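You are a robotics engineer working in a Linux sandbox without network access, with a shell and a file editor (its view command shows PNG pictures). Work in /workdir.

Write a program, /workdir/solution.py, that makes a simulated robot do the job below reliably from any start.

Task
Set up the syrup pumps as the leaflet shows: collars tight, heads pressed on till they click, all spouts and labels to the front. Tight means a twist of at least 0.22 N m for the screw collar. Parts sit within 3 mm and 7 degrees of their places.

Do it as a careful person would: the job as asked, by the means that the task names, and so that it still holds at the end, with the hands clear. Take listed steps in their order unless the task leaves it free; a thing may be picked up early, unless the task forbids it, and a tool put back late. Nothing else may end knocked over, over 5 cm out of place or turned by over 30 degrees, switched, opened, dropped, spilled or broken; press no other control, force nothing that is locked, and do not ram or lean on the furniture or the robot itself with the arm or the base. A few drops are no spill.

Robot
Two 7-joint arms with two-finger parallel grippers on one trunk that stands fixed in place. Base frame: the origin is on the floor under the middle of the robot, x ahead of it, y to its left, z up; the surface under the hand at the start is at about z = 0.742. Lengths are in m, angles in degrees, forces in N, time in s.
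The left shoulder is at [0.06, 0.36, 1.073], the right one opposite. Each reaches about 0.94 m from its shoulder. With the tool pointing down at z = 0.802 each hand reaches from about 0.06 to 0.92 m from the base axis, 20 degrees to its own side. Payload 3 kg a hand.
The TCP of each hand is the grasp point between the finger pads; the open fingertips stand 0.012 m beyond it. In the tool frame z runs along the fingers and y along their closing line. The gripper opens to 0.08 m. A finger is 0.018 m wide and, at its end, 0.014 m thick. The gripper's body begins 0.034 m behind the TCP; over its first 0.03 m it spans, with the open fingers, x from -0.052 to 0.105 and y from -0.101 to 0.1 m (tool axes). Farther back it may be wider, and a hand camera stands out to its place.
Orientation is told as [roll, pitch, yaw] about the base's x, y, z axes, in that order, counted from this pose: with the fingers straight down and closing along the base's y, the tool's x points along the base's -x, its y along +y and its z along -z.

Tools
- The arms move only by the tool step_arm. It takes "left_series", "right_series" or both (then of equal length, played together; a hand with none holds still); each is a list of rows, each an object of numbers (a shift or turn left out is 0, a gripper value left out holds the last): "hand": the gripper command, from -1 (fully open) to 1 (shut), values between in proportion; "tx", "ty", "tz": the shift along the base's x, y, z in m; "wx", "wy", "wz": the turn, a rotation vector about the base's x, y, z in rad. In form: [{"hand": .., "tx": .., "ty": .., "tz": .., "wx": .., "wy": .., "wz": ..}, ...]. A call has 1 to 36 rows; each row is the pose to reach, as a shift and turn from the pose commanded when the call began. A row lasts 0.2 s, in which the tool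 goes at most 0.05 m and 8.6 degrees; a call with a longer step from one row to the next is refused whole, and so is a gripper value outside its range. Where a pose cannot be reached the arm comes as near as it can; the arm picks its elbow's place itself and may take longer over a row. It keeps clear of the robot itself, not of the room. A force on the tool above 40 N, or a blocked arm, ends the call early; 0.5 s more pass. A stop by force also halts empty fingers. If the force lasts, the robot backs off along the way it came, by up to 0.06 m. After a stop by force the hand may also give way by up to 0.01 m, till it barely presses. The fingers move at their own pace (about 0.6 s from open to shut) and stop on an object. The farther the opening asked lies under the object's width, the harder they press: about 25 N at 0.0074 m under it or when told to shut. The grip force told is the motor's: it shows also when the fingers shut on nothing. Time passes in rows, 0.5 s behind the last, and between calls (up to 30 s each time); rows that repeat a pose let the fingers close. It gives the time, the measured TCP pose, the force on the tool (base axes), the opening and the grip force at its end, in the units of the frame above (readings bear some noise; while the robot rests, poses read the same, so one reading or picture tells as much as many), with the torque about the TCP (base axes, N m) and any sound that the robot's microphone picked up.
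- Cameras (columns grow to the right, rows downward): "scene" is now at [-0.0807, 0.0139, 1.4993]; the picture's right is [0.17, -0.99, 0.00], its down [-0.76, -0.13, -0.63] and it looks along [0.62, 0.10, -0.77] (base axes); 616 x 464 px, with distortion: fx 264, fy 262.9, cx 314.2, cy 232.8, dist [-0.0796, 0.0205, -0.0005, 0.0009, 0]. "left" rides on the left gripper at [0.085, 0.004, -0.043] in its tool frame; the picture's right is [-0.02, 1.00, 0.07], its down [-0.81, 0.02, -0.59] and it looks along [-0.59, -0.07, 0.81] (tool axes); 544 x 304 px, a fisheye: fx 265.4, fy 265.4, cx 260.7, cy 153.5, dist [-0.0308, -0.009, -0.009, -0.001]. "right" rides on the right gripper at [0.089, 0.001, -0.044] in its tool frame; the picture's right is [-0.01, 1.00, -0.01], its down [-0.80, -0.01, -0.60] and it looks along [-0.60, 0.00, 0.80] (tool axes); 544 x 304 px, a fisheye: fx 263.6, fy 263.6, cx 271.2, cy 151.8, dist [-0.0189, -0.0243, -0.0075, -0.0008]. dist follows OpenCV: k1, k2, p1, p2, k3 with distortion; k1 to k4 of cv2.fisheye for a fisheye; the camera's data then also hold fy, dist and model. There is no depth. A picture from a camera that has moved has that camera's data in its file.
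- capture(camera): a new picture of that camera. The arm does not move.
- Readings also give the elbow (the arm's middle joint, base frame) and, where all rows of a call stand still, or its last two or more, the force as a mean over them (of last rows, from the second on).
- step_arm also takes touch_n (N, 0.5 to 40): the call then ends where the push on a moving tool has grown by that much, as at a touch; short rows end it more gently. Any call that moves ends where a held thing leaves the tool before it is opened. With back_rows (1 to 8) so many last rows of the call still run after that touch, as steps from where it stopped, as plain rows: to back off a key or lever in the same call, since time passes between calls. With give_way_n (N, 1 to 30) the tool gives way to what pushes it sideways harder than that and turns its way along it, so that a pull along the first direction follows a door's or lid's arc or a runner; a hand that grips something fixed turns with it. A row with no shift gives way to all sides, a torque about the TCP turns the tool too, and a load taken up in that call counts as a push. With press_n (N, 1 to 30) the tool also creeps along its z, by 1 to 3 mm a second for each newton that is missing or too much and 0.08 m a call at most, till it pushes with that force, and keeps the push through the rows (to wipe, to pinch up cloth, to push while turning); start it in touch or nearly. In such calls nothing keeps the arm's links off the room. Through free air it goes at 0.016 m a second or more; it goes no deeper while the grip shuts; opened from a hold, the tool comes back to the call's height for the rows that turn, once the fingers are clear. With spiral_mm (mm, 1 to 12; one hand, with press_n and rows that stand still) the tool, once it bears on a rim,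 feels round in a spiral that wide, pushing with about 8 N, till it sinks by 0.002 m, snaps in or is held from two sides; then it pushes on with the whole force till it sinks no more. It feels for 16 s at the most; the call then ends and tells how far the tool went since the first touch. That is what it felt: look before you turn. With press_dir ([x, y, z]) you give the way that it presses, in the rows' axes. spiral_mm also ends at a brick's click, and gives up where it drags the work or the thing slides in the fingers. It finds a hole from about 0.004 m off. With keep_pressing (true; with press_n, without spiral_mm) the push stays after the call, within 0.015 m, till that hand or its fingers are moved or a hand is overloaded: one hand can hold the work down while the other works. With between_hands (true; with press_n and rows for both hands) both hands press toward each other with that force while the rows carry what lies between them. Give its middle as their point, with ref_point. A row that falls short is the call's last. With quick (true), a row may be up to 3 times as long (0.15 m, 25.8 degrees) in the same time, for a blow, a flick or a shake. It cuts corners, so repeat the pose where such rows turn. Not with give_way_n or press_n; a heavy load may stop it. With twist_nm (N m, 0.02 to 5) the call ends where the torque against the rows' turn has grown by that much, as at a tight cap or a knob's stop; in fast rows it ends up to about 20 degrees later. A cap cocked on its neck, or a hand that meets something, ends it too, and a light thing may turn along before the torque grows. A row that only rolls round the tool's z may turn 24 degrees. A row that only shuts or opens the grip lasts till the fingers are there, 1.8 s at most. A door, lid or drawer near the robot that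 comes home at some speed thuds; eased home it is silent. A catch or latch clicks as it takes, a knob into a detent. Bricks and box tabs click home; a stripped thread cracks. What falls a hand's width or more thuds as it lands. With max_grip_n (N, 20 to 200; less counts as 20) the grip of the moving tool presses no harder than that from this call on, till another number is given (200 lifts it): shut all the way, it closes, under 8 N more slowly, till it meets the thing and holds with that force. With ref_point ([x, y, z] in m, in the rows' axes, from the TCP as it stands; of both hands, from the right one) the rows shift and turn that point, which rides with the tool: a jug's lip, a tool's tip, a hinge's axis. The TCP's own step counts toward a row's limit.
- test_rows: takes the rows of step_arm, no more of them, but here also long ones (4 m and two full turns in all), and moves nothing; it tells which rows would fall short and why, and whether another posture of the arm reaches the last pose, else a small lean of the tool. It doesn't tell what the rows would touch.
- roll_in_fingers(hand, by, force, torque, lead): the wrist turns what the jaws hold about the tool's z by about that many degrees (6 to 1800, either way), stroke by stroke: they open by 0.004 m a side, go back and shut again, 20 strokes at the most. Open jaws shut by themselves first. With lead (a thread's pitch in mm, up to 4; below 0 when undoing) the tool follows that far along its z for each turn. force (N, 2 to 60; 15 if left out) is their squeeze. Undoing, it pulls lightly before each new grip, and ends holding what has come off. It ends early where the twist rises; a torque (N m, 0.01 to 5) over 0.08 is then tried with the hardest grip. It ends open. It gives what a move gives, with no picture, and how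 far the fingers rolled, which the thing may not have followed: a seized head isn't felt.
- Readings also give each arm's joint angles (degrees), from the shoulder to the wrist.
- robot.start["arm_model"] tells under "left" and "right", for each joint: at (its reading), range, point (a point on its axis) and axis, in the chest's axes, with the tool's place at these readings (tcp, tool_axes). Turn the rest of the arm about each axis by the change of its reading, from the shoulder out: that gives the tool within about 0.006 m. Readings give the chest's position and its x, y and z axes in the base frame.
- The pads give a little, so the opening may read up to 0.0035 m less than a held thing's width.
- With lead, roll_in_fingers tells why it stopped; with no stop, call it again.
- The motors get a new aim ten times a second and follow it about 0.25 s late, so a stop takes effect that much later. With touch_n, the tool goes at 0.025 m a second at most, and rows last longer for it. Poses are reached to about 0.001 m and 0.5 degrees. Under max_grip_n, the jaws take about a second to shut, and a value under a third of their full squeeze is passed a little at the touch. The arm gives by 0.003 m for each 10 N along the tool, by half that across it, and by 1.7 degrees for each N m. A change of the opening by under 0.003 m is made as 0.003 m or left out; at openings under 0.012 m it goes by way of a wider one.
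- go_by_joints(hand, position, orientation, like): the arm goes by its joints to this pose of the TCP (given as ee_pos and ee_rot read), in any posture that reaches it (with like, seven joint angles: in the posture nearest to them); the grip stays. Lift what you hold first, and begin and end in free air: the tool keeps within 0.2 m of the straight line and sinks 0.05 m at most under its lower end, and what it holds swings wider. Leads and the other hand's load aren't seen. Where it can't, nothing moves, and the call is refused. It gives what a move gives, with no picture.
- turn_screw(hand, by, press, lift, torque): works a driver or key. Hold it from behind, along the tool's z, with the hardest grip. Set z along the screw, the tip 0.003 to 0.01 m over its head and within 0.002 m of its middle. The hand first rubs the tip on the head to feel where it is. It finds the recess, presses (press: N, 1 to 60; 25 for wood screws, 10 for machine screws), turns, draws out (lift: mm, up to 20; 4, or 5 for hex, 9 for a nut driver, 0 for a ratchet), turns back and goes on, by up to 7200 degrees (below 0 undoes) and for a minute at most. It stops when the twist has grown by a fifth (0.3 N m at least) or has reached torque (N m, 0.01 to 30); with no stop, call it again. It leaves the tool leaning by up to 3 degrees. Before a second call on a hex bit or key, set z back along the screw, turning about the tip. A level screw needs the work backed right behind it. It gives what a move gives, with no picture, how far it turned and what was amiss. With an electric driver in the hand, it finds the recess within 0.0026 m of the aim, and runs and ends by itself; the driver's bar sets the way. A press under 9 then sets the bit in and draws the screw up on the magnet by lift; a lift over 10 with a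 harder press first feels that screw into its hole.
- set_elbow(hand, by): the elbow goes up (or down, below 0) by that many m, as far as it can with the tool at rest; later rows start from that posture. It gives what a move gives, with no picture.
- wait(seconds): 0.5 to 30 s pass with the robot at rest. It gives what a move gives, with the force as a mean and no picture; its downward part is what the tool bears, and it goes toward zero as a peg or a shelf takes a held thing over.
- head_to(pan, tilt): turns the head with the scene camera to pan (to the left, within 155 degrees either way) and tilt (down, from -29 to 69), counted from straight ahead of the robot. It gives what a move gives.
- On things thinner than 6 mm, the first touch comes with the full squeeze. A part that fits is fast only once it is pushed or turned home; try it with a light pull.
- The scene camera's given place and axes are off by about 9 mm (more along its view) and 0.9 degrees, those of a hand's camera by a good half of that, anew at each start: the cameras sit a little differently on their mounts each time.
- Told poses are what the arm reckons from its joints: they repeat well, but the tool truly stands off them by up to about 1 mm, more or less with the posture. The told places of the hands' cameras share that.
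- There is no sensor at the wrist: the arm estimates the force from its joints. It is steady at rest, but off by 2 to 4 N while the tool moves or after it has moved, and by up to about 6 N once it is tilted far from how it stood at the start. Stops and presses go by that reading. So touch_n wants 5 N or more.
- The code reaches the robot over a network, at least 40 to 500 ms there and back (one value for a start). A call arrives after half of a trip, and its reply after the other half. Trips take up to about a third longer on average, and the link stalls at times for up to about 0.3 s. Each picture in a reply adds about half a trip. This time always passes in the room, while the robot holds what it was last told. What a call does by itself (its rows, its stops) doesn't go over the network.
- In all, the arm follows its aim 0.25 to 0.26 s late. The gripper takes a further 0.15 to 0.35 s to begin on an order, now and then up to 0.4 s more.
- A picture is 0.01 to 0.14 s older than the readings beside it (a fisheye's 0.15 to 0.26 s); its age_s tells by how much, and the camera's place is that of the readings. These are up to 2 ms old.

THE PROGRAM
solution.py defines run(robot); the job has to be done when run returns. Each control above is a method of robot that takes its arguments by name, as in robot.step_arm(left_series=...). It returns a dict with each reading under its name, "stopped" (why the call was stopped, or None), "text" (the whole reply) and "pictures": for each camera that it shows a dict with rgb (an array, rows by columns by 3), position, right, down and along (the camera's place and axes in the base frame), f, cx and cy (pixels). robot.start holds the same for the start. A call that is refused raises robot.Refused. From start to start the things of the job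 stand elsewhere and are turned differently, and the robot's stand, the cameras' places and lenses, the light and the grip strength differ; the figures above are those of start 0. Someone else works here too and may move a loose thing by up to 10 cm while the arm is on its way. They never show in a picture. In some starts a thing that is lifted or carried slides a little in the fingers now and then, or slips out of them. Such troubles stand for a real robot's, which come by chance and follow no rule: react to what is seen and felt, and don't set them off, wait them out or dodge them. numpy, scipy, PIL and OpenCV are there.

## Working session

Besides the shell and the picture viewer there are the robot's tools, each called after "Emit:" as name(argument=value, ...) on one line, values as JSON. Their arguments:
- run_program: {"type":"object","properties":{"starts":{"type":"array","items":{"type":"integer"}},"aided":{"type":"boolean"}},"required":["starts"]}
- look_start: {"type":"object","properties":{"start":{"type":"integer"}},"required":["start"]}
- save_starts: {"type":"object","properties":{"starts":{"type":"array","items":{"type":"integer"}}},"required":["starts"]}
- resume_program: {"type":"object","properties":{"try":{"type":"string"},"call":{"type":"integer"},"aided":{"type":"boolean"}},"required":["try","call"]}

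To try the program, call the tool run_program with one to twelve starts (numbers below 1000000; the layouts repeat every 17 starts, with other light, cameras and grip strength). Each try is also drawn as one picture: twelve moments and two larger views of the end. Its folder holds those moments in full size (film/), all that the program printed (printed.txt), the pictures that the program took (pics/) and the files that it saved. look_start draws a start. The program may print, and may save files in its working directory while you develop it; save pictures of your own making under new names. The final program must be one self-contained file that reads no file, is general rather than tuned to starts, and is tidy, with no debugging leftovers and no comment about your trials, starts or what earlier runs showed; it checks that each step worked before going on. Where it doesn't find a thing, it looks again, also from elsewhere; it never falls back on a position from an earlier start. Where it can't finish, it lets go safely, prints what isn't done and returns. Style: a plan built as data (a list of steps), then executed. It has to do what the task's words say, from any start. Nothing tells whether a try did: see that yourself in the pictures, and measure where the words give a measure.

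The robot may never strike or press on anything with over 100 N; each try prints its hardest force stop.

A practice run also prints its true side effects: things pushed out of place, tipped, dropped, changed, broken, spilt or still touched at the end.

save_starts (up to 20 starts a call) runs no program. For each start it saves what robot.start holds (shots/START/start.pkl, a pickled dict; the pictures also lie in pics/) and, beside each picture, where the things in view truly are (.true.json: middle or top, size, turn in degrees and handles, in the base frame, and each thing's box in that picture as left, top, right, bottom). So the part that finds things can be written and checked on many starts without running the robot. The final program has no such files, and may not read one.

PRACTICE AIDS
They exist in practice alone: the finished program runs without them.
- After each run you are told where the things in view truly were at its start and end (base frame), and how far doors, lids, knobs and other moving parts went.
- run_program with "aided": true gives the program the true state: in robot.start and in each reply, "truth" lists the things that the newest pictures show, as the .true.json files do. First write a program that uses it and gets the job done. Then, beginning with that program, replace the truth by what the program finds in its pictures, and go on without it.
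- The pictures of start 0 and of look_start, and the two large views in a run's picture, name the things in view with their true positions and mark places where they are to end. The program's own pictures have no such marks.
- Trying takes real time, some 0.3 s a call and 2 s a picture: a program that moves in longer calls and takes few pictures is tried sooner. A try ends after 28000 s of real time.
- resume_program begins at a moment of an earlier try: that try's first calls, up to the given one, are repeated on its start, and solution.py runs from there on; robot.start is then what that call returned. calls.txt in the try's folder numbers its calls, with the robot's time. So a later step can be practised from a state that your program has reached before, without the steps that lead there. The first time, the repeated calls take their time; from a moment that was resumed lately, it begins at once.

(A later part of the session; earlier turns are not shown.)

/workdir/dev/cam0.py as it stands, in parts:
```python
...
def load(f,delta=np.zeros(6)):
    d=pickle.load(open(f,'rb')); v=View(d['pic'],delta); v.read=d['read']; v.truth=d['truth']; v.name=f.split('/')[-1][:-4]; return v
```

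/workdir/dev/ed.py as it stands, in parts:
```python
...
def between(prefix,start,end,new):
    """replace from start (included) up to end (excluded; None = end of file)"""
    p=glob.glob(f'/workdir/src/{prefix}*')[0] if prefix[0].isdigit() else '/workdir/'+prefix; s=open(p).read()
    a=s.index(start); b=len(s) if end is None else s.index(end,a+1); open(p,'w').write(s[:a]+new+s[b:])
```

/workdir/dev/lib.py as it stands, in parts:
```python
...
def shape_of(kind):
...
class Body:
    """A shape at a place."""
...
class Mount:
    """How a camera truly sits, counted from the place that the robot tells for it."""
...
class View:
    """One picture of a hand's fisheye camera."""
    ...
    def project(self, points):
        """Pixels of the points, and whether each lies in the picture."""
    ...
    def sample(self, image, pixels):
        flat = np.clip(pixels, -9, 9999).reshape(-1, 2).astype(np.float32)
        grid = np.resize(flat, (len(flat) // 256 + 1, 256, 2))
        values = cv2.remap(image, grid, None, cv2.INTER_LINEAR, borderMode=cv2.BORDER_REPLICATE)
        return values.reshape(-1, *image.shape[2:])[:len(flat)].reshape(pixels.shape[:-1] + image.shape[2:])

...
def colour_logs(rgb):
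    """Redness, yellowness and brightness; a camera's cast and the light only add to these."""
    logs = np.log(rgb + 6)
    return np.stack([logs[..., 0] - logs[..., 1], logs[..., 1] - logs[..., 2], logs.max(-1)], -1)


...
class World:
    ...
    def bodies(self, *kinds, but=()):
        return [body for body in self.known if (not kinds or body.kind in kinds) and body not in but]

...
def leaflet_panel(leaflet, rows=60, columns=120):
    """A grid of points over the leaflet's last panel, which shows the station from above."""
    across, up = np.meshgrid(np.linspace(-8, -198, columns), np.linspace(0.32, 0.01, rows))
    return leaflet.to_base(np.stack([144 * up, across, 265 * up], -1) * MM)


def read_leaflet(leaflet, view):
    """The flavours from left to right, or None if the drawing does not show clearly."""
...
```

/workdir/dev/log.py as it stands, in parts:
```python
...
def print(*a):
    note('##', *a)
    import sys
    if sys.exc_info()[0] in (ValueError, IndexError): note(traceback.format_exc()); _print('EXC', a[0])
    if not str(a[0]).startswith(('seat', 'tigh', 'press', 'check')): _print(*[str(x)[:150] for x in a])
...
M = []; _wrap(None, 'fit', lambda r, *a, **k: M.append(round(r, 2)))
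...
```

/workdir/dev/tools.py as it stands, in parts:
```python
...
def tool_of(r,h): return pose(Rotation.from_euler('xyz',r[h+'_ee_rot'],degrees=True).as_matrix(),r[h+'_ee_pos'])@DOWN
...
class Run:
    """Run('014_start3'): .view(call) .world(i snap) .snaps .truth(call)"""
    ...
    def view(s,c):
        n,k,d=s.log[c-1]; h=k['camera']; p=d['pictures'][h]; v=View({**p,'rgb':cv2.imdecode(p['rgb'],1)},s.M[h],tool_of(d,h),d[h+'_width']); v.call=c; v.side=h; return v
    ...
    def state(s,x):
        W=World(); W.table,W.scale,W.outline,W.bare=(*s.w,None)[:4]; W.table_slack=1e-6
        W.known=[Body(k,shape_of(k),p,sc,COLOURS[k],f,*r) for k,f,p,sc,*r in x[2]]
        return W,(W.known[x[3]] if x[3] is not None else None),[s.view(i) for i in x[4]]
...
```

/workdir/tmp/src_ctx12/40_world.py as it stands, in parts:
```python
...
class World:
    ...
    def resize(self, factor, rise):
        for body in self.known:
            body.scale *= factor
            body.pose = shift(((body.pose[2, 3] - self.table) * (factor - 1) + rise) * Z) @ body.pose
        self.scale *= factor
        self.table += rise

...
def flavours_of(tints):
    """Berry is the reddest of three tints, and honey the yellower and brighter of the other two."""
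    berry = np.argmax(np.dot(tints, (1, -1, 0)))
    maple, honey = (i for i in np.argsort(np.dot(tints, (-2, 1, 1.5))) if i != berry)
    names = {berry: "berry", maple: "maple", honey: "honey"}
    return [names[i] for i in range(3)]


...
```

View /workdir/runs/043_start113/film.png

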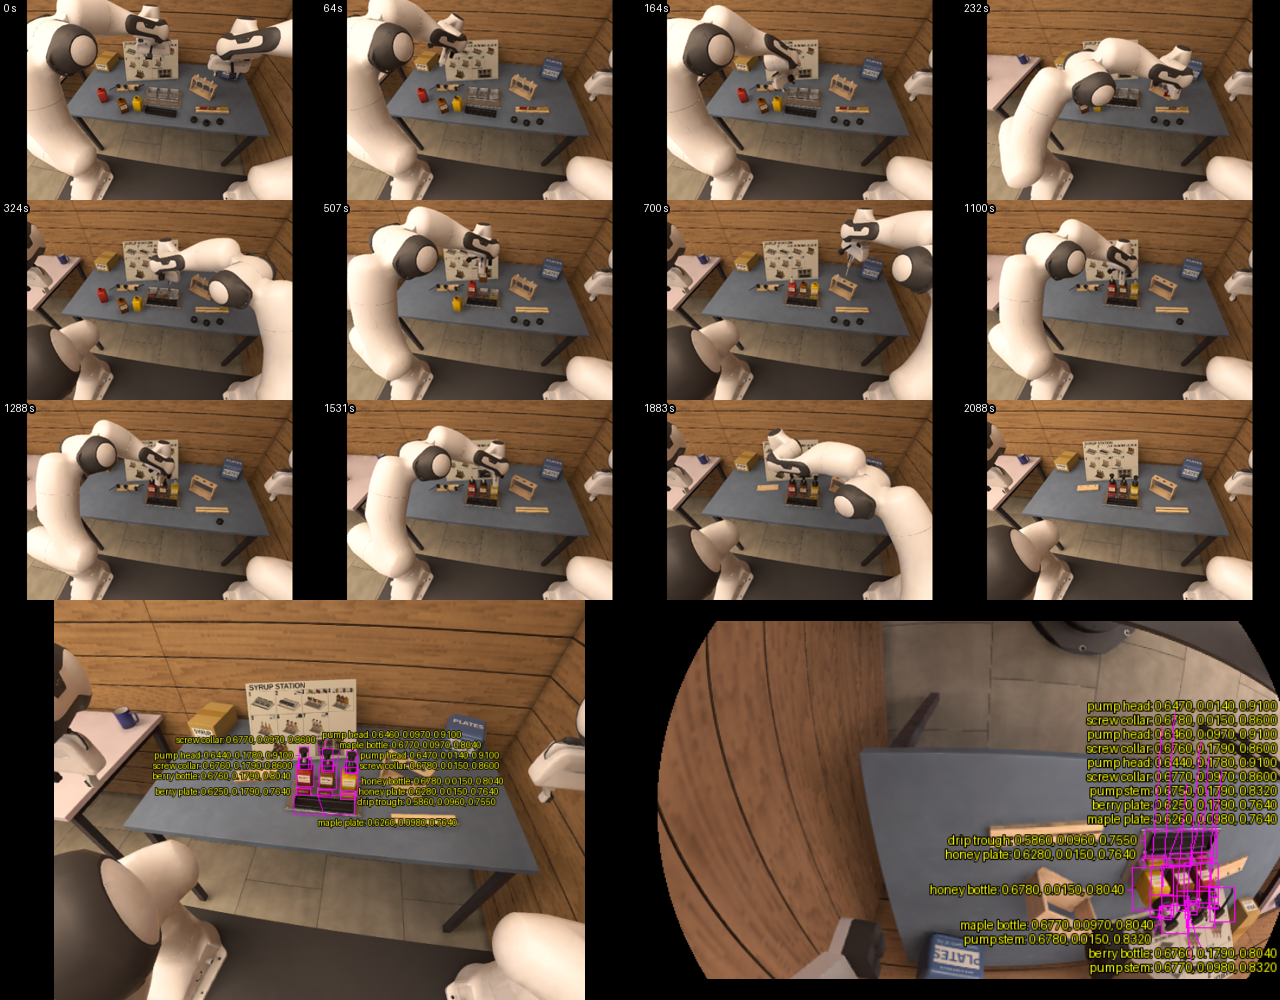

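```bash
cd /workdir && grep -n -i "leaflet" src/*.py | head -30; dev/L 043_start113 0 60 160 | head -40; grep -h "STEP.*plate (bay 1)" runs/0{29,31,34,38,39,41,43}_start*/log.txt | grep seat | awk '{print $4}' | sort | uniq -c; grep -l "STEP seat the berry plate (bay 1)" runs/*/log.txt
```

```text
src/10_models.py:10:COLOURS = {"rack": "metal", "rack foot": "metal", "leaflet": "metal", "leaflet foot": "metal", "stand": "wood",
src/10_models.py:36:        "leaflet": ([[(x, y, z) for x, z in ((0, 0), (144, 265), (170, 0)) for y in (-210, 210)]], 12.0),
src/10_models.py:38:        "leaflet foot": ([box((0, 40), 210, (0, 6))], 8.0),
src/20_camera.py:87:LOOKS_LIKE = {"rack": ("white", "metal"), "leaflet": ("white", "metal", "wood", "dark")}
src/40_world.py:14:    "leaflet foot": (8, range(-45, 48, 3), [(0, 0, 0)]),
src/40_world.py:248:    def find_leaflet(self, views):
src/40_world.py:249:        """Looks for the leaflet anew. It stands behind the rack and has a size of its own."""
src/40_world.py:250:        others = self.bodies(but=self.bodies("leaflet"))
src/40_world.py:252:        trials = [replace(self.new_body("leaflet"), pose=foot.pose, scale=scale)
src/40_world.py:253:                  for foot in self.candidates("leaflet foot", views, 3, region, self.bodies("leaflet"))
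src/40_world.py:391:def leaflet_panel(leaflet, rows=60, columns=120):
src/40_world.py:392:    """A grid of points over the leaflet's last panel, which shows the station from above."""
src/40_world.py:394:    return leaflet.to_base(np.stack([144 * up, across, 265 * up], -1) * MM)
src/40_world.py:397:def read_leaflet(leaflet, view):
src/40_world.py:399:    logs = colour_logs(view.sample(view.image, view.project(leaflet_panel(leaflet))[0]))
src/60_rig.py:137:        """Finds the rack and the leaflet from high up, then calibrates the cameras on it; returns the pictures."""
src/60_rig.py:140:        world.find_leaflet(views)
src/60_rig.py:190:        world.find_leaflet(views)
src/60_rig.py:191:        world.known = world.bodies("rack", "leaflet")
src/60_rig.py:196:        """The flavours from left to right as the leaflet shows them."""
src/60_rig.py:199:            leaflets = world.bodies("leaflet")
src/60_rig.py:200:            if leaflets:
src/60_rig.py:201:                panel = leaflet_panel(leaflets[0], 5, 7).reshape(-1, 3)
src/60_rig.py:202:                views.append(self.look(panel, views, leaflets, apply(pose(leaflets[0].pose[:3, :3]), (-0.88, 0, 0.48))))
src/60_rig.py:203:                order = read_leaflet(leaflets[0], views[-1])
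src/60_rig.py:206:            views.append(self.look(rack.to_base(box((200, 330), (0, 400), (0, 150)) * MM), views, leaflets, -X))
src/60_rig.py:207:            world.find_leaflet(views)
src/60_rig.py:208:        raise Trouble("the leaflet can't be read")
src/80_plan.py:25:    """The leaflet's steps, for the flavours in this order from left to right."""
src/80_plan.py:43:        """Surveys the table and reads the leaflet, from other places if that fails; returns the plan."""
[10] rack merits [np.float64(0.57), np.float64(0.37), np.float64(0.37), np.float64(0.36), np.float64(0.32), np.float64(0.32)]
[34] rack merit 0.56
[40] step_arm left [0.5858 0.0579 0.7582] F [0.3, 1.4, -1.4] stopped in row 7 touch
[41] table 0.7398 [0.74] scale 0.977
[41] rack [0.635 0.098 0.758] 
[41] leaflet [0.933 0.219 0.888] 
[41] honey bottle [0.514 0.251 0.798] err 0.0 0.5 -0.3 yaw -89 tilt 0/0
[41] berry bottle [0.556 0.526 0.798] err 0.3 0.6 -0.3 yaw 90 tilt 0/0
[41] maple bottle [0.484 0.347 0.798] err -0.0 0.3 -0.3 yaw -89 tilt 0/0
[41] stand [ 0.744 -0.193 0.796] 
[41] holder [ 0.566 -0.256 0.748] 
[41] board [0.707 0.384 0.746] 
[41] trough [0.501 0.093 0.749] err -0.1 0.9 0.1 yaw 0 tilt 0/0
[41] maple plate [ 0.566 -0.256 0.763] err -1.1 1.3 -0.1 yaw 0 tilt 0/0
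[41] honey plate [ 0.574 -0.333 0.763] err -0.2 0.3 -0.1 yaw 2 tilt 0/0
[41] berry plate [ 0.561 -0.192 0.763] err -0.2 0.9 -0.1 yaw -180 tilt 0/0
[41] stem [ 0.775 -0.145 0.822] err -0.4 0.3 -0.5 yaw -0 tilt 0/0
[41] stem [ 0.744 -0.193 0.822] err -0.7 0.8 -0.5 yaw 0 tilt 0/0
[41] stem [ 0.714 -0.242 0.822] err -0.2 -0.2 -0.5 yaw -0 tilt 0/0
[41] collar [ 0.477 -0.299 0.75 ] err -1.1 1.4 -0.3 yaw -0 tilt 0/0
[41] collar [ 0.455 -0.211 0.75 ] err -0.7 0.9 -0.3 yaw -0 tilt 0/0
[41] collar [ 0.47 -0.131 0.75 ] err -0.3 0.8 -0.3 yaw -0 tilt 0/0
[41] head [0.709 0.294 0.765] err -0.1 0.6 0.6 yaw 0 tilt 0/0
[41] head [0.673 0.38 0.764] err 0.1 0.3 0.2 yaw 0 tilt 0/0
[41] head [0.673 0.486 0.765] err 0.7 0.7 0.6 yaw 0 tilt 0/0
[45] STEP seat trough (bay 2) t 156 cpu 94
[49] confirm True 0.42 0.42 0.39 moved 0.3 0.2 err -0.3 1.1 0.1 yaw 0 tilt 0/0
[49] legs [('left', 51, 0, 'lean', 0, [0.585, 0.097, 0.745])] True from [0.501 0.093 0.749]
[53] confirm True 0.43 0.43 0.46 moved 0.1 0.0 err -0.2 1.1 0.1 yaw 0 tilt 0/0
[59] measure_load 0.42 0.42 0.3 max 0.42 moved 0.2 0.1 err -0.5 0.8 0.5 yaw 0 tilt 0/0
     68 the
runs/043_start113/log.txt
```

```bash
cd /workdir && sed -n 385,411p src/40_world.py; sed -n 194,210p src/60_rig.py; dev/C 043_start113 41 46 60; dev/p <<'E'
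import cv2
r=Run('043_start113'); print([c for c in r.caps if 38<c<50])
v=r.view(45); im=v.image if v.image.dtype==np.uint8 else np.clip(v.image,0,255).astype(np.uint8)
print(im.shape, im.max())
r2=Run('043_start112'); c=[c for c in r2.caps if 38<c<50]; print(c)
v2=r2.view(45); im2=np.clip(v2.image,0,255).astype(np.uint8)
a=np.vstack([im[::-1,::-1],im2[::-1,::-1]])
cv2.imwrite('tmp/a.png', cv2.resize(a,None,fx=2.3,fy=2.3,interpolation=cv2.INTER_CUBIC)[...,::-1])
E
```

```text
    berry = np.argmax(np.dot(tints, (1, -1, 0)))
    maple, honey = (i for i in np.argsort(np.dot(tints, (-2, 1, 1.5))) if i != berry)
    names = {berry: "berry", maple: "maple", honey: "honey"}
    return [names[i] for i in range(3)]


def leaflet_panel(leaflet, rows=60, columns=120):
    """A grid of points over the leaflet's last panel, which shows the station from above."""
    across, up = np.meshgrid(np.linspace(-8, -198, columns), np.linspace(0.32, 0.01, rows))
    return leaflet.to_base(np.stack([144 * up, across, 265 * up], -1) * MM)


def read_leaflet(leaflet, view):
    """The flavours from left to right, or None if the drawing does not show clearly."""
    logs = colour_logs(view.sample(view.image, view.project(leaflet_panel(leaflet))[0]))
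    logs -= np.median(logs[logs[..., 2] > np.percentile(logs[..., 2], 70)], axis=0)
    ink = ndimage.binary_opening(logs[..., 2] < -0.2, np.ones((5, 5)))
    rows, columns = np.flatnonzero(ink.mean(1) > 0.3), np.flatnonzero(ink.mean(0) > 0.4)
    if not (35 < len(rows) < 56 and 62 < len(columns) < 88):
        return None
    bottles = logs[rows[len(rows) // 12:len(rows) * 5 // 12]][:, columns[5:-5]]
    tints = []
    for bottle in np.array_split(bottles, 3, axis=1):
        strength = np.linalg.norm(bottle[..., :2], axis=-1) * np.exp(bottle[..., 2])
        tints.append(bottle[strength >= np.percentile(strength, 80)].mean(0))
    return flavours_of(tints) if np.linalg.norm(np.array(tints)[:, :2], axis=1).min() > 0.12 else None


    def read_order(self):
        """The flavours from left to right as the leaflet shows them."""
        world, rack, views = self.world, self.world.bodies("rack")[0], []
        for _ in range(5):
            leaflets = world.bodies("leaflet")
            if leaflets:
                panel = leaflet_panel(leaflets[0], 5, 7).reshape(-1, 3)
                views.append(self.look(panel, views, leaflets, apply(pose(leaflets[0].pose[:3, :3]), (-0.88, 0, 0.48))))
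                order = read_leaflet(leaflets[0], views[-1])
                if order:
                    return order
            views.append(self.look(rack.to_base(box((200, 330), (0, 400), (0, 150)) * MM), views, leaflets, -X))
            world.find_leaflet(views)
        raise Trouble("the leaflet can't be read")

    def search_for(self, part, views, radius):
41 step l 120.1 [0.585 0.058 0.787] [0 0 1] w 0.0 [-1.9, 0.5, -2.0]  (4, [-0.0, -0.0, 0.029]) 
42 step l 152.9 [0.585 0.058 0.899] [0 0 1] w 0.0 [-1.8, -0.4, -1.1]  (11, [-0.0, 0.0, 0.112]) 
43 go_b l 154.8 [0.785 0.077 0.95 ] [  0 -16  20] w 0.0 [-1.0, 2.0, -0.7]   
44 step l 156.5 [0.784 0.076 0.951] [  0 -16  20] w 0.0802 [-0.2, 1.4, -1.8]  (2, [0.0, 0.0, 0.0]) 
45 capt l None [0.784 0.076 0.951] [  0 -16  20] w 0.0802 [-0.2, 1.4, -1.8]   taken
46 go_b l 159.2 [0.501 0.114 0.92 ] [ 0 16  0] w 0.0802 [-0.4, -0.2, 0.4]   
[45, 47, 49]
(304, 544, 3) 248
[44, 46, 48]Traceback (most recent call last):
  File "/workdir/tmp/_s16767.py", line 7, in <module>
    v2=r2.view(45); im2=np.clip(v2.image,0,255).astype(np.uint8)
  File "/workdir/dev/tools.py", line 89, in view
    n,k,d=s.log[c-1]; h=k['camera']; p=d['pictures'][h]; v=View({**p,'rgb':cv2.imdecode(p['rgb'],1)},s.M[h],tool_of(d,h),d[h+'_width']); v.call=c; v.side=h; return v
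                        ~^^^^^^^^^^
KeyError: 'camera'
```

```bash
cd /workdir && dev/p <<'E'
import cv2
r=Run('043_start113')
im=np.clip(r.view(45).image,0,255).astype(np.uint8)
r2=Run('043_start112')
im2=np.clip(r2.view(44).image,0,255).astype(np.uint8)
a=np.vstack([im[::-1,::-1],im2[::-1,::-1]])
cv2.imwrite('tmp/a.png', cv2.resize(a,None,fx=2.0,fy=2.0,interpolation=cv2.INTER_CUBIC)[...,::-1])
E
```

```text
(no output)
```

View /workdir/tmp/a.png

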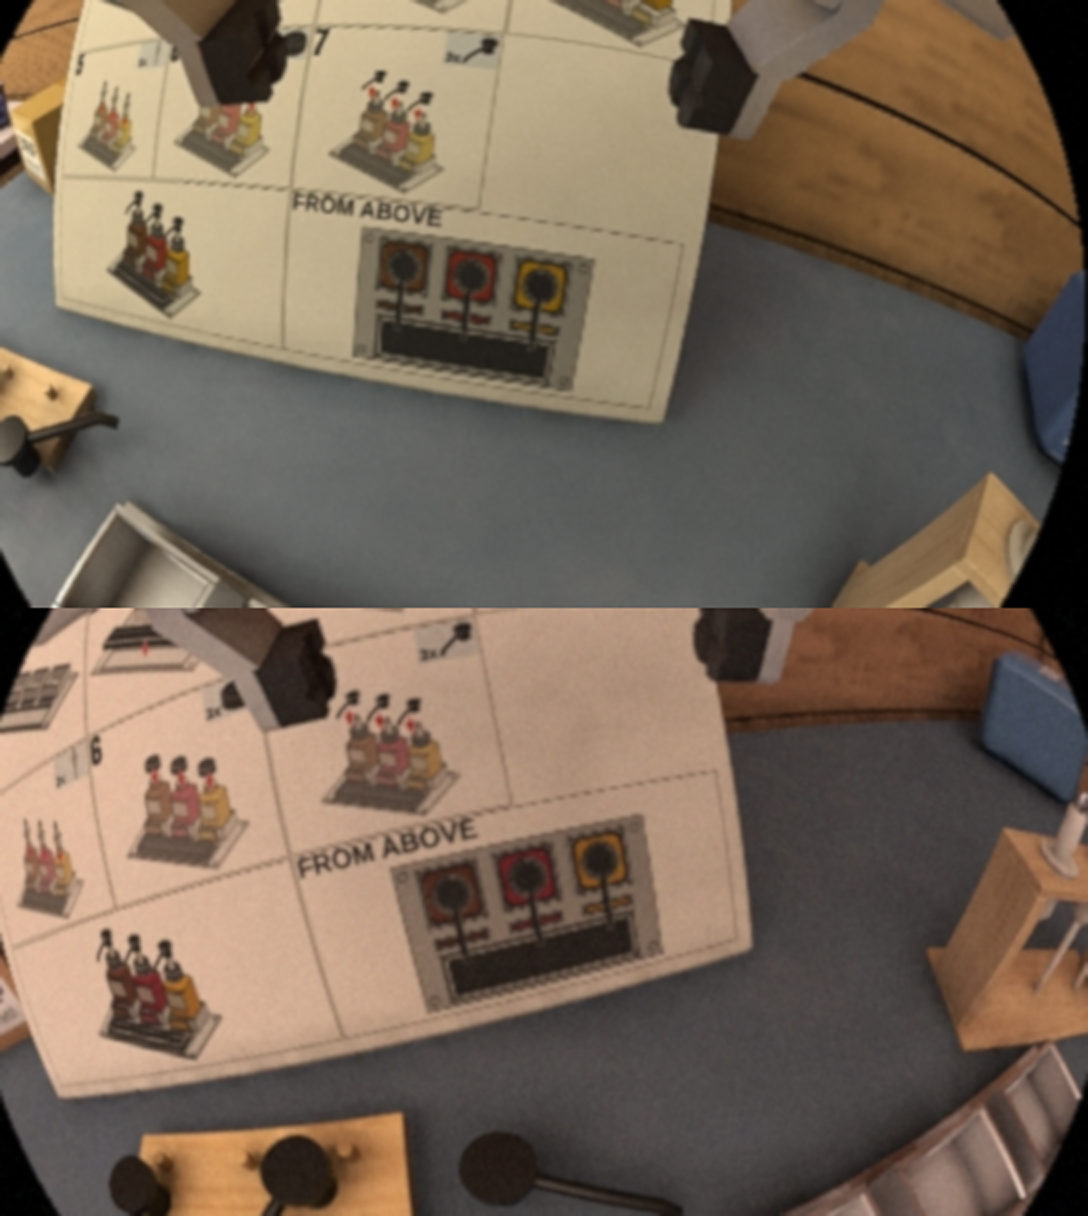

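```bash
cd /workdir && sed -n 246,262p src/40_world.py; sed -n 376,389p src/40_world.py; sed -n 75,125p dev/tools.py; cat src/25_colour.py | head -30; sed -n 40,88p src/20_camera.py
```

```text
            raise Trouble("the rack is not in sight")

    def find_leaflet(self, views):
        """Looks for the leaflet anew. It stands behind the rack and has a size of its own."""
        others = self.bodies(but=self.bodies("leaflet"))
        region = np.array([(self.bodies("rack")[0].pose[0, 3] + 0.05, -0.3), (1.15, 0.8)])
        trials = [replace(self.new_body("leaflet"), pose=foot.pose, scale=scale)
                  for foot in self.candidates("leaflet foot", views, 3, region, self.bodies("leaflet"))
                  for scale in np.arange(0.88, 1.14, 0.04)]
        merits = [fit(trial, nearest_views(views, trial, others), others, 4 * LEVEL_SLACK, (24, 24, 16, 16, 10, 8))
                  for trial in trials]
        if trials and max(merits) > 0.5:
            self.known = others + [trials[np.argmax(merits)]]

    def tint_of(self, body, views, but=()):
        points, others = probe_points(body, 6 * MM, 200)[0], self.bodies(but=[body, *but])
        logs = np.vstack([colour_logs(view.sample(view.image, view.project(points)[0]))[view.unhidden(points, others)]
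            if seen.mean((1, 2)).min() > (0.9 if body.kind == "plate" else 0.6):
                colours = view.sample(view.image, view.project(points)[0])
                score = lettering_score(colours) if body.kind == "plate" else label_score(view, colours, seen)
                total, weight = total + clarity * score, weight + clarity
    return total / weight


def flavours_of(tints):
    """Berry is the reddest of three tints, and honey the yellower and brighter of the other two."""
    berry = np.argmax(np.dot(tints, (1, -1, 0)))
    maple, honey = (i for i in np.argsort(np.dot(tints, (-2, 1, 1.5))) if i != berry)
    names = {berry: "berry", maple: "maple", honey: "honey"}
    return [names[i] for i in range(3)]

    ims=[]
    for v in views:
        p=np.clip(v.project(b.middle)[0],size/2-5,v.size-size/2+5).round()
        for im in(overlay(v,[b] if reach else [],sc,oth,reach,flip=False),cv2.resize(labels(v)[::-1,::-1],None,fx=sc,fy=sc)): ims.append(cv2.getRectSubPix(im,(int(size*sc),)*2,tuple(map(float,p*sc))))
    return ims
class Run:
    """Run('014_start3'): .view(call) .world(i snap) .snaps .truth(call)"""
    def __init__(s,name):
        s.name=name; d=pickle.load(open(glob.glob(f'/workdir/runs/*{name}/log.pkl')[-1],'rb')); s.__dict__.update(log=d['log'],snaps=d['snaps'],start=d['start'],w=d['world'],homes=d.get('homes'))
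        s.M={h:Mount(e,True,t) for h,(e,t) in d['mounts'].items()}; s.caps=[i+1 for i,l in enumerate(s.log) if l[0]=='capture']
        cur=dict(s.start)
        for l in s.log: cur.update(l[2]); l[2].update({k:v for k,v in cur.items() if k.startswith(('left_','right_'))})
    @lru_cache(40)
    def view(s,c):
        n,k,d=s.log[c-1]; h=k['camera']; p=d['pictures'][h]; v=View({**p,'rgb':cv2.imdecode(p['rgb'],1)},s.M[h],tool_of(d,h),d[h+'_width']); v.call=c; v.side=h; return v
    def truth(s,c): return s.log[c-1][2].get('truth')
    def at(s,c,tag=None):
        return s.state([x for x in s.snaps if x[0]<=c and tag in(None,x[1])][-1])
    def state(s,x):
        W=World(); W.table,W.scale,W.outline,W.bare=(*s.w,None)[:4]; W.table_slack=1e-6
        W.known=[Body(k,shape_of(k),p,sc,COLOURS[k],f,*r) for k,f,p,sc,*r in x[2]]
        return W,(W.known[x[3]] if x[3] is not None else None),[s.view(i) for i in x[4]]
def fake_rig(r,W):
    class F: start=r.start; Refused=KeyError
    rig=Rig(F); rig.world=rig.planner.world=W
    for a,h in zip(rig.arms,r.homes): a.home=h; a.mount=r.M[a.side]
    return rig

def colour_logs(rgb):
    """Redness, yellowness and brightness; a camera's cast and the light only add to these."""
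    logs = np.log(rgb + 6)
    return np.stack([logs[..., 0] - logs[..., 1], logs[..., 1] - logs[..., 2], logs.max(-1)], -1)


def rises(values, low, high):
    """0 at low, 1 at high."""
    return np.clip((values - low) / (high - low), 0, 1)


def learn_table_tint(views, height):
    """Notes on each mount how its camera shows the table top: as the most common hue in the work area."""
    area = np.stack(np.meshgrid(np.linspace(0.4, 0.8, 40), np.linspace(-0.4, 0.6, 100), [height]), -1).reshape(-1, 3)
    for mount in {view.mount for view in views}:
        samples = [view.sample(view.image, pixels[inside])
                   for view in views if view.mount is mount for pixels, inside in [view.project(area)]]
        logs = colour_logs(np.vstack(samples))
        hues = logs * (1, 1, 0.1)
        mount.table_tint = logs[::10][KDTree(hues).query_ball_point(hues[::10], 0.07, return_length=True).argmax()]
        for reach in (0.07, 0.05):
            alike = np.linalg.norm((logs - mount.table_tint)[:, :2], axis=1) < reach
            mount.table_tint = np.median(logs[alike], axis=0)


def table_mask(logs):
    """The even stretches of a picture that have the table's colour somewhere; sheen and soft shadows belong to them."""
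    smooth = cv2.GaussianBlur(logs * np.float32([2, 2, 1]), (0, 0), 1.0)
    slope = np.sqrt(sum(np.square(change).sum(-1) for change in np.gradient(smooth, axis=(0, 1))))
    def colours(self):
        return colour_maps(self)

    def project(self, points):
        """Pixels of the points, and whether each lies in the picture."""
        local = apply(inverse(self.pose), points)
        k = self.distortion
        aside = np.maximum(np.hypot(local[..., 0], local[..., 1]), 1e-9)
        angle = np.arctan2(aside, local[..., 2])
        square = angle ** 2
        bent = angle * (1 + square * (k[0] + square * (k[1] + square * (k[2] + square * k[3]))))
        pixels = local[..., :2] * (bent / aside)[..., None] * self.focal + self.centre
        return pixels, (angle < 1.0) & ((pixels > 3) & (pixels < self.size - 4)).all(-1)

    def sample(self, image, pixels):
        flat = np.clip(pixels, -9, 9999).reshape(-1, 2).astype(np.float32)
        grid = np.resize(flat, (len(flat) // 256 + 1, 256, 2))
        values = cv2.remap(image, grid, None, cv2.INTER_LINEAR, borderMode=cv2.BORDER_REPLICATE)
        return values.reshape(-1, *image.shape[2:])[:len(flat)].reshape(pixels.shape[:-1] + image.shape[2:])

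    def unhidden(self, points, bodies, margin=1.0 * MM, fingers=True):
        """Which points lie in the picture with neither the fingers nor one of the bodies in front of them."""
        eye = self.eye
        free = self.project(points)[1]
        blockers = [(body, margin) for body in bodies]
        if fingers:
            blockers.append((self.fingers, 1.5 * MM if self.mount.known else 8 * MM))
        for body, room in blockers:
            free[free] = body.entry(eye, points[free], room) > 1
        return free

    def depth_map(self, bodies, colour):
        """For each pixel, how far off it can show something new of this colour, given the fingers and the bodies."""
        depth = np.full(self.image.shape[:2], 9.0, np.float32)
        pieces = [(0 if colour in LOOKS_LIKE.get(body.kind, [body.colour]) else
                   np.linalg.norm(piece - self.eye, axis=1).max(), piece)
                  for body in [*bodies, self.fingers] for piece in map(body.to_base, body.shape.pieces)]
        for distance, piece in sorted(pieces, key=lambda entry: -entry[0]):
            if np.ptp(piece, axis=0).max() > 0.2:
                piece = np.linspace(piece[:, None], piece[None], 7).reshape(-1, 3)
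                piece = piece[unit(piece - self.eye) @ self.pose[:3, 2] > 0.2]
            pixels, inside = self.project(piece)
            if inside.any():
                cv2.fillConvexPoly(depth, cv2.convexHull(pixels.round().astype(np.int32)), float(distance))
        return cv2.erode(depth, np.ones((5, 5) if self.mount.known else (31, 31)))


LOOKS_LIKE = {"rack": ("white", "metal"), "leaflet": ("white", "metal", "wood", "dark")}
```

```bash
cd /workdir && dev/p <<'E'
import glob,os,pickle,cv2
out=[]
for f in sorted(glob.glob('runs/0[2-4]*_start*/log.pkl')):
    n=f.split('/')[1]
    if int(n[:3])<21: continue
    try:
        r=Run(n)
        sv=[x for x in r.snaps if x[1]=='survey']; st=[x for x in r.snaps if x[1]=='step']
        if not sv or not st: continue
        W,_,_=r.state(st[0]); c=max(c for c in r.caps if c<=st[0][0])
        L=W.bodies('leaflet')[0]; v=r.view(c)
        rgb=v.sample(v.image,v.project(leaflet_panel(L))[0])
        T={}
        for _n,k,d in r.log[:st[0][0]]:
            for t in d.get('truth') or []: T[t['name']]=t
        tints={}
        for kind in('bottle','plate'):
            for b in W.bodies(kind):
                cand=[t for t in T.values() if t['name'].endswith(kind)]
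                t=min(cand,key=lambda t:np.linalg.norm(b.middle-t['centre']))
                tints[kind,t['name'].split()[0]]=(b.flavour,b.tint)
        out.append((n,rgb,tints,read_leaflet(L,v)))
    except Exception as e: print(n,'skip',str(e)[:60])
pickle.dump(out,open('tmp/leaf.pkl','wb')); print(len(out), [(o[0],o[3]) for o in out if o[3]!=['maple','berry','honey']])
print([(o[0],k) for o in out for k,(f,t) in o[2].items() if f!=k[1]])
ims=[np.clip(o[1],0,255).astype(np.uint8) for o in out]
while len(ims)%10: ims.append(ims[0]*0)
a=np.vstack([np.hstack(ims[i:i+10]) for i in range(0,len(ims),10)])
cv2.imwrite('tmp/a.png',cv2.resize(a,None,fx=1.3,fy=1.3)[...,::-1])
E
```

```text
dev/p: line 3: 16833 Killed                     python3 tmp/_s$$.py "$@"
```

View /workdir/tmp/a.png

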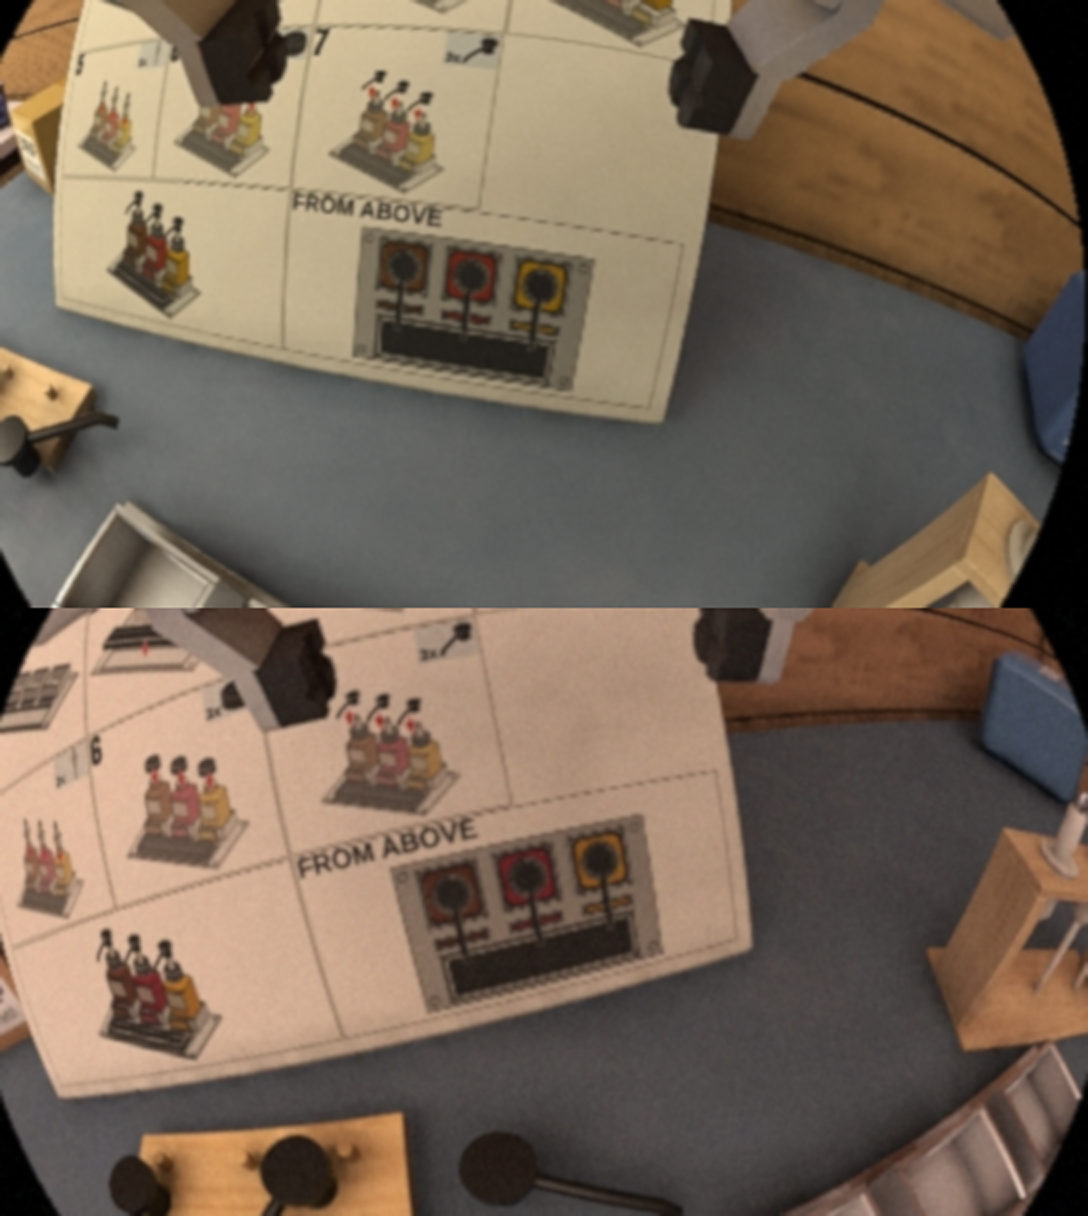

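```bash
cd /workdir && cat > tmp/leafset.py <<'E'
import sys; sys.path.insert(0,'dev')
from tools import *
import glob,os,pickle,cv2,gc
out=[]
for f in sorted(glob.glob('runs/0[2-9]*_start*/log.pkl')):
    n=f.split('/')[1]
    if int(n[:3])<21: continue
    Run.view.cache_clear(); gc.collect()
    try:
        r=Run(n)
        sv=[x for x in r.snaps if x[1]=='survey']; st=[x for x in r.snaps if x[1]=='step']
        if not sv or not st: continue
        W,_,_=r.state(st[0]); c=max(c for c in r.caps if c<=st[0][0])
        L=W.bodies('leaflet')[0]; v=r.view(c)
        rgb=v.sample(v.image,v.project(leaflet_panel(L))[0])
        T={}
        for _n,k,d in r.log[:st[0][0]]:
            for t in d.get('truth') or []: T[t['name']]=t
        tints={}
        for kind in('bottle','plate'):
            for b in W.bodies(kind):
                cand=[t for t in T.values() if t['name'].endswith(kind)]
                t=min(cand,key=lambda t:np.linalg.norm(b.middle-t['centre']))
                tints[kind,t['name'].split()[0]]=(b.flavour,b.tint)
        _n,k,d=r.log[c-1]; h=k['camera']
        out.append((n,rgb,tints,read_leaflet(L,v),(L.pose,L.scale,d['pictures'][h],r.M[h].error,tool_of(d,h),d[h+'_width'])))
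    except Exception as e: print(n,'skip',str(e)[:60])
pickle.dump(out,open('tmp/leaf.pkl','wb')); print(len(out), [(o[0],o[3]) for o in out if o[3]!=['maple','berry','honey']])
print([(o[0],k) for o in out for k,(f,t) in o[2].items() if f!=k[1]])
ims=[np.clip(o[1],0,255).astype(np.uint8) for o in out]
while len(ims)%10: ims.append(ims[0]*0)
a=np.vstack([np.hstack(ims[i:i+10]) for i in range(0,len(ims),10)])
cv2.imwrite('tmp/a.png',cv2.resize(a,None,fx=1.2,fy=1.2)[...,::-1])
E
python3 tmp/leafset.py
```

```text
78 [('043_start113', ['berry', 'maple', 'honey'])]
[]
```

View /workdir/tmp/a.png

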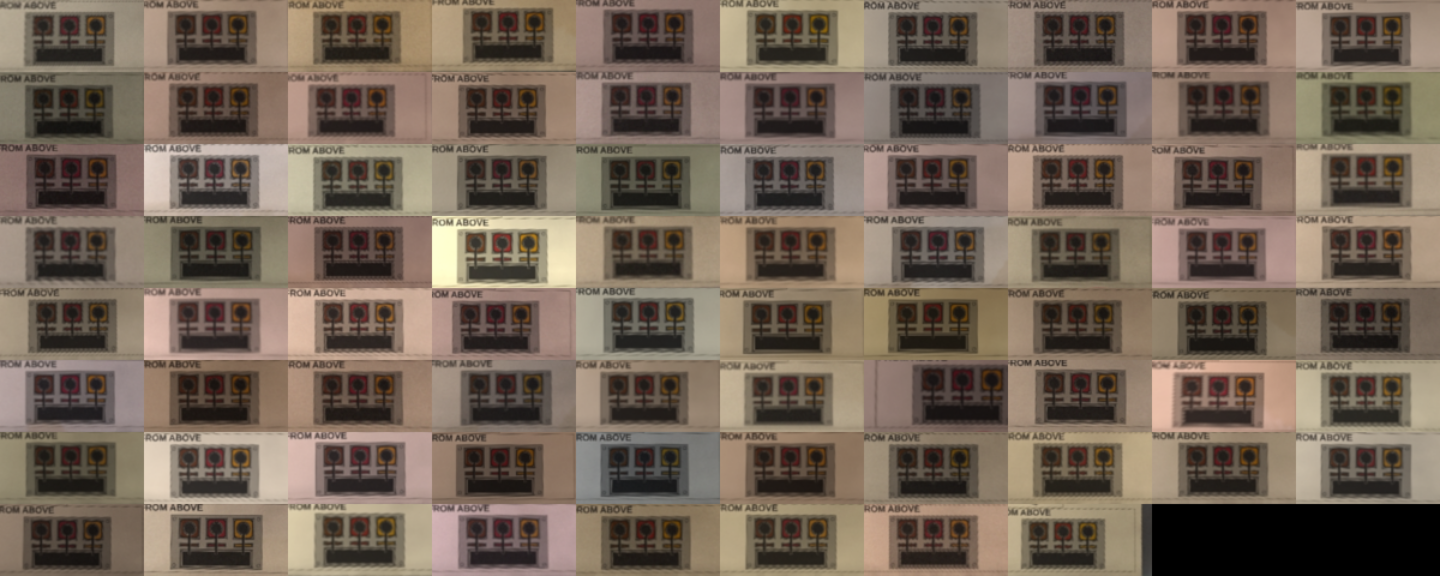

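```bash
cd /workdir && dev/p <<'E'
import pickle
D=pickle.load(open('tmp/leaf.pkl','rb'))
def rd(rgb):
    logs=colour_logs(rgb)
    logs -= np.median(logs[logs[..., 2] > np.percentile(logs[..., 2], 70)], axis=0)
    patches = ndimage.label(ndimage.binary_opening(logs[..., 2] < -0.2, np.ones((5, 5))))[0]
    ink = patches == 1 + np.bincount(patches.ravel(), minlength=2)[1:].argmax()
    rows, columns = np.flatnonzero(ink.mean(1) > 0.3), np.flatnonzero(ink.mean(0) > 0.4)
    bottles = logs[rows[len(rows) // 12:len(rows) * 5 // 12]][:, columns[5:-5]]
    tints = []
    for bottle in np.array_split(bottles, 3, axis=1):
        strength = np.linalg.norm(bottle[..., :2], axis=-1) * np.exp(bottle[..., 2])
        tints.append(bottle[strength >= np.percentile(strength, 80)].mean(0))
    return len(rows),len(columns),np.array(tints),ink[:,[0,-1]].any(),ink[[0,-1]].any()
R=[rd(o[1]) for o in D]
print(np.percentile([r[0] for r in R],[0,5,50,95,100]),np.percentile([r[1] for r in R],[0,5,50,95,100]), [o[0] for o,r in zip(D,R) if r[3]], [o[0] for o,r in zip(D,R) if r[4]])
def marg(T):
    T=np.array(T); red=T@np.array([1,-1,0]); yel=T@np.array([-2,1,1.5])
    return np.stack([red[:,1]-np.maximum(red[:,0],red[:,2]), yel[:,2]-yel[:,0]],1)
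T=np.array([r[2] for r in R]); print(T.mean(0),T.std(0),sep='\n'); print('leaflet',np.percentile(marg(T),[0,3,10,50,100],axis=0).T)
for kind in('bottle','plate'):
    T=np.array([[o[2][kind,f][1] for f in('maple','berry','honey')] for o in D if len(o[2])==6 and all(v[1] is not None for v in o[2].values())])
    print(kind,len(T),np.percentile(marg(T),[0,3,10,50,100],axis=0).T); d=T-T.mean(1,keepdims=True); print(d.mean(0),d.std(0),sep='\n')
E
```

```text
[41. 44. 45. 46. 55.] [69. 73. 74. 76. 80.] ['041_start90'] ['041_start90']
[[ 0.27868864  0.1188793  -0.9164548 ]
 [ 0.6378911  -0.10989782 -0.7431632 ]
 [ 0.23518334  0.59826845 -0.50043184]]
[[0.02966017 0.05502031 0.0366841 ]
 [0.06190326 0.10114613 0.04145633]
 [0.02972132 0.13040888 0.03744113]]
leaflet [[0.43007993 0.44472191 0.47779752 0.58416959 0.77472338]
 [0.96044786 1.00184351 1.04080569 1.17832872 1.5349541 ]]
bottle 68 [[0.77641773 0.83148101 0.99263805 1.2072401  1.90457046]
 [1.57038331 1.69004444 1.74673977 2.12105989 3.37840867]]
[[-0.14146374 -0.09187189 -0.29919818]
 [ 0.48242378 -0.7079752   0.01504134]
 [-0.34096     0.79984725  0.2841567 ]]
[[0.02852678 0.08958193 0.06956118]
 [0.0674847  0.1439121  0.08671816]
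 [0.04431891 0.18300231 0.08376887]]
plate 68 [[0.52066016 0.61536476 0.71186227 0.85636562 1.41832685]
 [1.03475857 1.24389849 1.39126747 1.61732548 2.26556659]]
[[-0.09285758 -0.03941029 -0.24870503]
 [ 0.34205073 -0.50377584  0.01755668]
 [-0.24919316  0.5431861   0.23114829]]
[[0.02447717 0.05078119 0.03701693]
 [0.05512974 0.10469216 0.03901866]
 [0.03587151 0.10122787 0.04196058]]
```

```bash
cd /workdir && dev/e <<'E'
between('40','def flavours_of(tints):','def leaflet_panel(', '''def flavours_of(tints, margin=0.0):
    """Berry is the reddest of three tints, and honey the yellower and brighter of the other two.

    Returns None if they don't differ by the margin."""
    red, yellow = np.dot(tints, (1, -1, 0)), np.dot(tints, (-1, 0.5, 0.75))
    berry = np.argmax(red)
    maple, honey = (i for i in np.argsort(yellow) if i != berry)
    if min(red[berry] - red[maple], red[berry] - red[honey], yellow[honey] - yellow[maple]) < margin:
        return None
    names = {berry: "berry", maple: "maple", honey: "honey"}
    return [names[i] for i in range(3)]


''')
sub('40','def leaflet_panel(leaflet, rows=60, columns=120):','def leaflet_panel(leaflet, rows=60, columns=160):')
sub('40','np.linspace(-8, -198, columns)','np.linspace(24, -230, columns)')
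sub('40','''    ink = ndimage.binary_opening(logs[..., 2] < -0.2, np.ones((5, 5)))
    rows, columns = np.flatnonzero(ink.mean(1) > 0.3), np.flatnonzero(ink.mean(0) > 0.4)
    if not (35 < len(rows) < 56 and 62 < len(columns) < 88):
''','''    patches, _ = ndimage.label(ndimage.binary_opening(logs[..., 2] < -0.2, np.ones((5, 5))))
    ink = patches == 1 + np.bincount(patches[15:-15, 45:-45].ravel(), minlength=2)[1:].argmax()
    rows, columns = np.flatnonzero(ink.sum(1) > 36), np.flatnonzero(ink.sum(0) > 24)
    if ink[:, [0, -1]].any() or not (35 < len(rows) < 58 and 62 < len(columns) < 90):
''')
sub('40','''    return flavours_of(tints) if np.linalg.norm(np.array(tints)[:, :2], axis=1).min() > 0.12 else None''','''    return flavours_of(tints, margin=0.25)''')
sub('60','leaflet_panel(leaflets[0], 5, 7).reshape(-1, 3)','leaflet_panel(leaflets[0], 5, 9)[:, 1:-1].reshape(-1, 3)')
E
sed -n 380,400p src/40_world.py
dev/p <<'E'
import pickle,collections
D=pickle.load(open('tmp/leaf.pkl','rb')); rng=np.random.default_rng(0)
C=collections.Counter(); C0=collections.Counter()
for n,rgb,t,o,(P,sc,p,err_,tool,w) in D:
    v=View({**p,'rgb':cv2.imdecode(p['rgb'],1)},Mount(err_,True,None),tool,w)
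    L=Body('leaflet',shape_of('leaflet'),P,sc,'metal')
    r=read_leaflet(L,v); C0[str(r)]+=1
    if not r: print(n)
    for i in range(15):
        Q=P.copy(); Q[:2,3]+=rng.uniform(-1,1,2)*(0.012,0.05)
        r=read_leaflet(replace(L,pose=Q,scale=sc*rng.uniform(.93,1.07)),v); C[str(r)]+=1
print(C0,C)
E
```

```text
    return total / weight


def flavours_of(tints, margin=0.0):
    """Berry is the reddest of three tints, and honey the yellower and brighter of the other two.

    Returns None if they don't differ by the margin."""
    red, yellow = np.dot(tints, (1, -1, 0)), np.dot(tints, (-1, 0.5, 0.75))
    berry = np.argmax(red)
    maple, honey = (i for i in np.argsort(yellow) if i != berry)
    if min(red[berry] - red[maple], red[berry] - red[honey], yellow[honey] - yellow[maple]) < margin:
        return None
    names = {berry: "berry", maple: "maple", honey: "honey"}
    return [names[i] for i in range(3)]


def leaflet_panel(leaflet, rows=60, columns=160):
    """A grid of points over the leaflet's last panel, which shows the station from above."""
    across, up = np.meshgrid(np.linspace(24, -230, columns), np.linspace(0.32, 0.01, rows))
    return leaflet.to_base(np.stack([144 * up, across, 265 * up], -1) * MM)

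034_start55
038_start77
039_start85
039_start89
041_start100
041_start90
Counter({"['maple', 'berry', 'honey']": 72, 'None': 6}) Counter({"['maple', 'berry', 'honey']": 1007, 'None': 163})
```

```bash
cd /workdir && dev/p <<'E'
import pickle,collections
D=pickle.load(open('tmp/leaf.pkl','rb')); ims=[]
for n,rgb,t,o,(P,sc,p,err_,tool,w) in D:
    v=View({**p,'rgb':cv2.imdecode(p['rgb'],1)},Mount(err_,True,None),tool,w)
    L=Body('leaflet',shape_of('leaflet'),P,sc,'metal')
    if read_leaflet(L,v): continue
    rgb=v.sample(v.image, v.project(leaflet_panel(L))[0]); logs = colour_logs(rgb)
    logs -= np.median(logs[logs[..., 2] > np.percentile(logs[..., 2], 70)], axis=0)
    patches, _ = ndimage.label(ndimage.binary_opening(logs[..., 2] < -0.2, np.ones((5, 5))))
    ims.append(np.hstack([rgb,np.dstack([(patches>0)*255]*3),np.dstack([np.clip(255+logs[...,2]*300,0,255)]*3)]))
cv2.imwrite('tmp/a.png',cv2.resize(np.vstack(ims).astype(np.uint8),None,fx=2,fy=2)[...,::-1])
E
```

```text
(no output)
```

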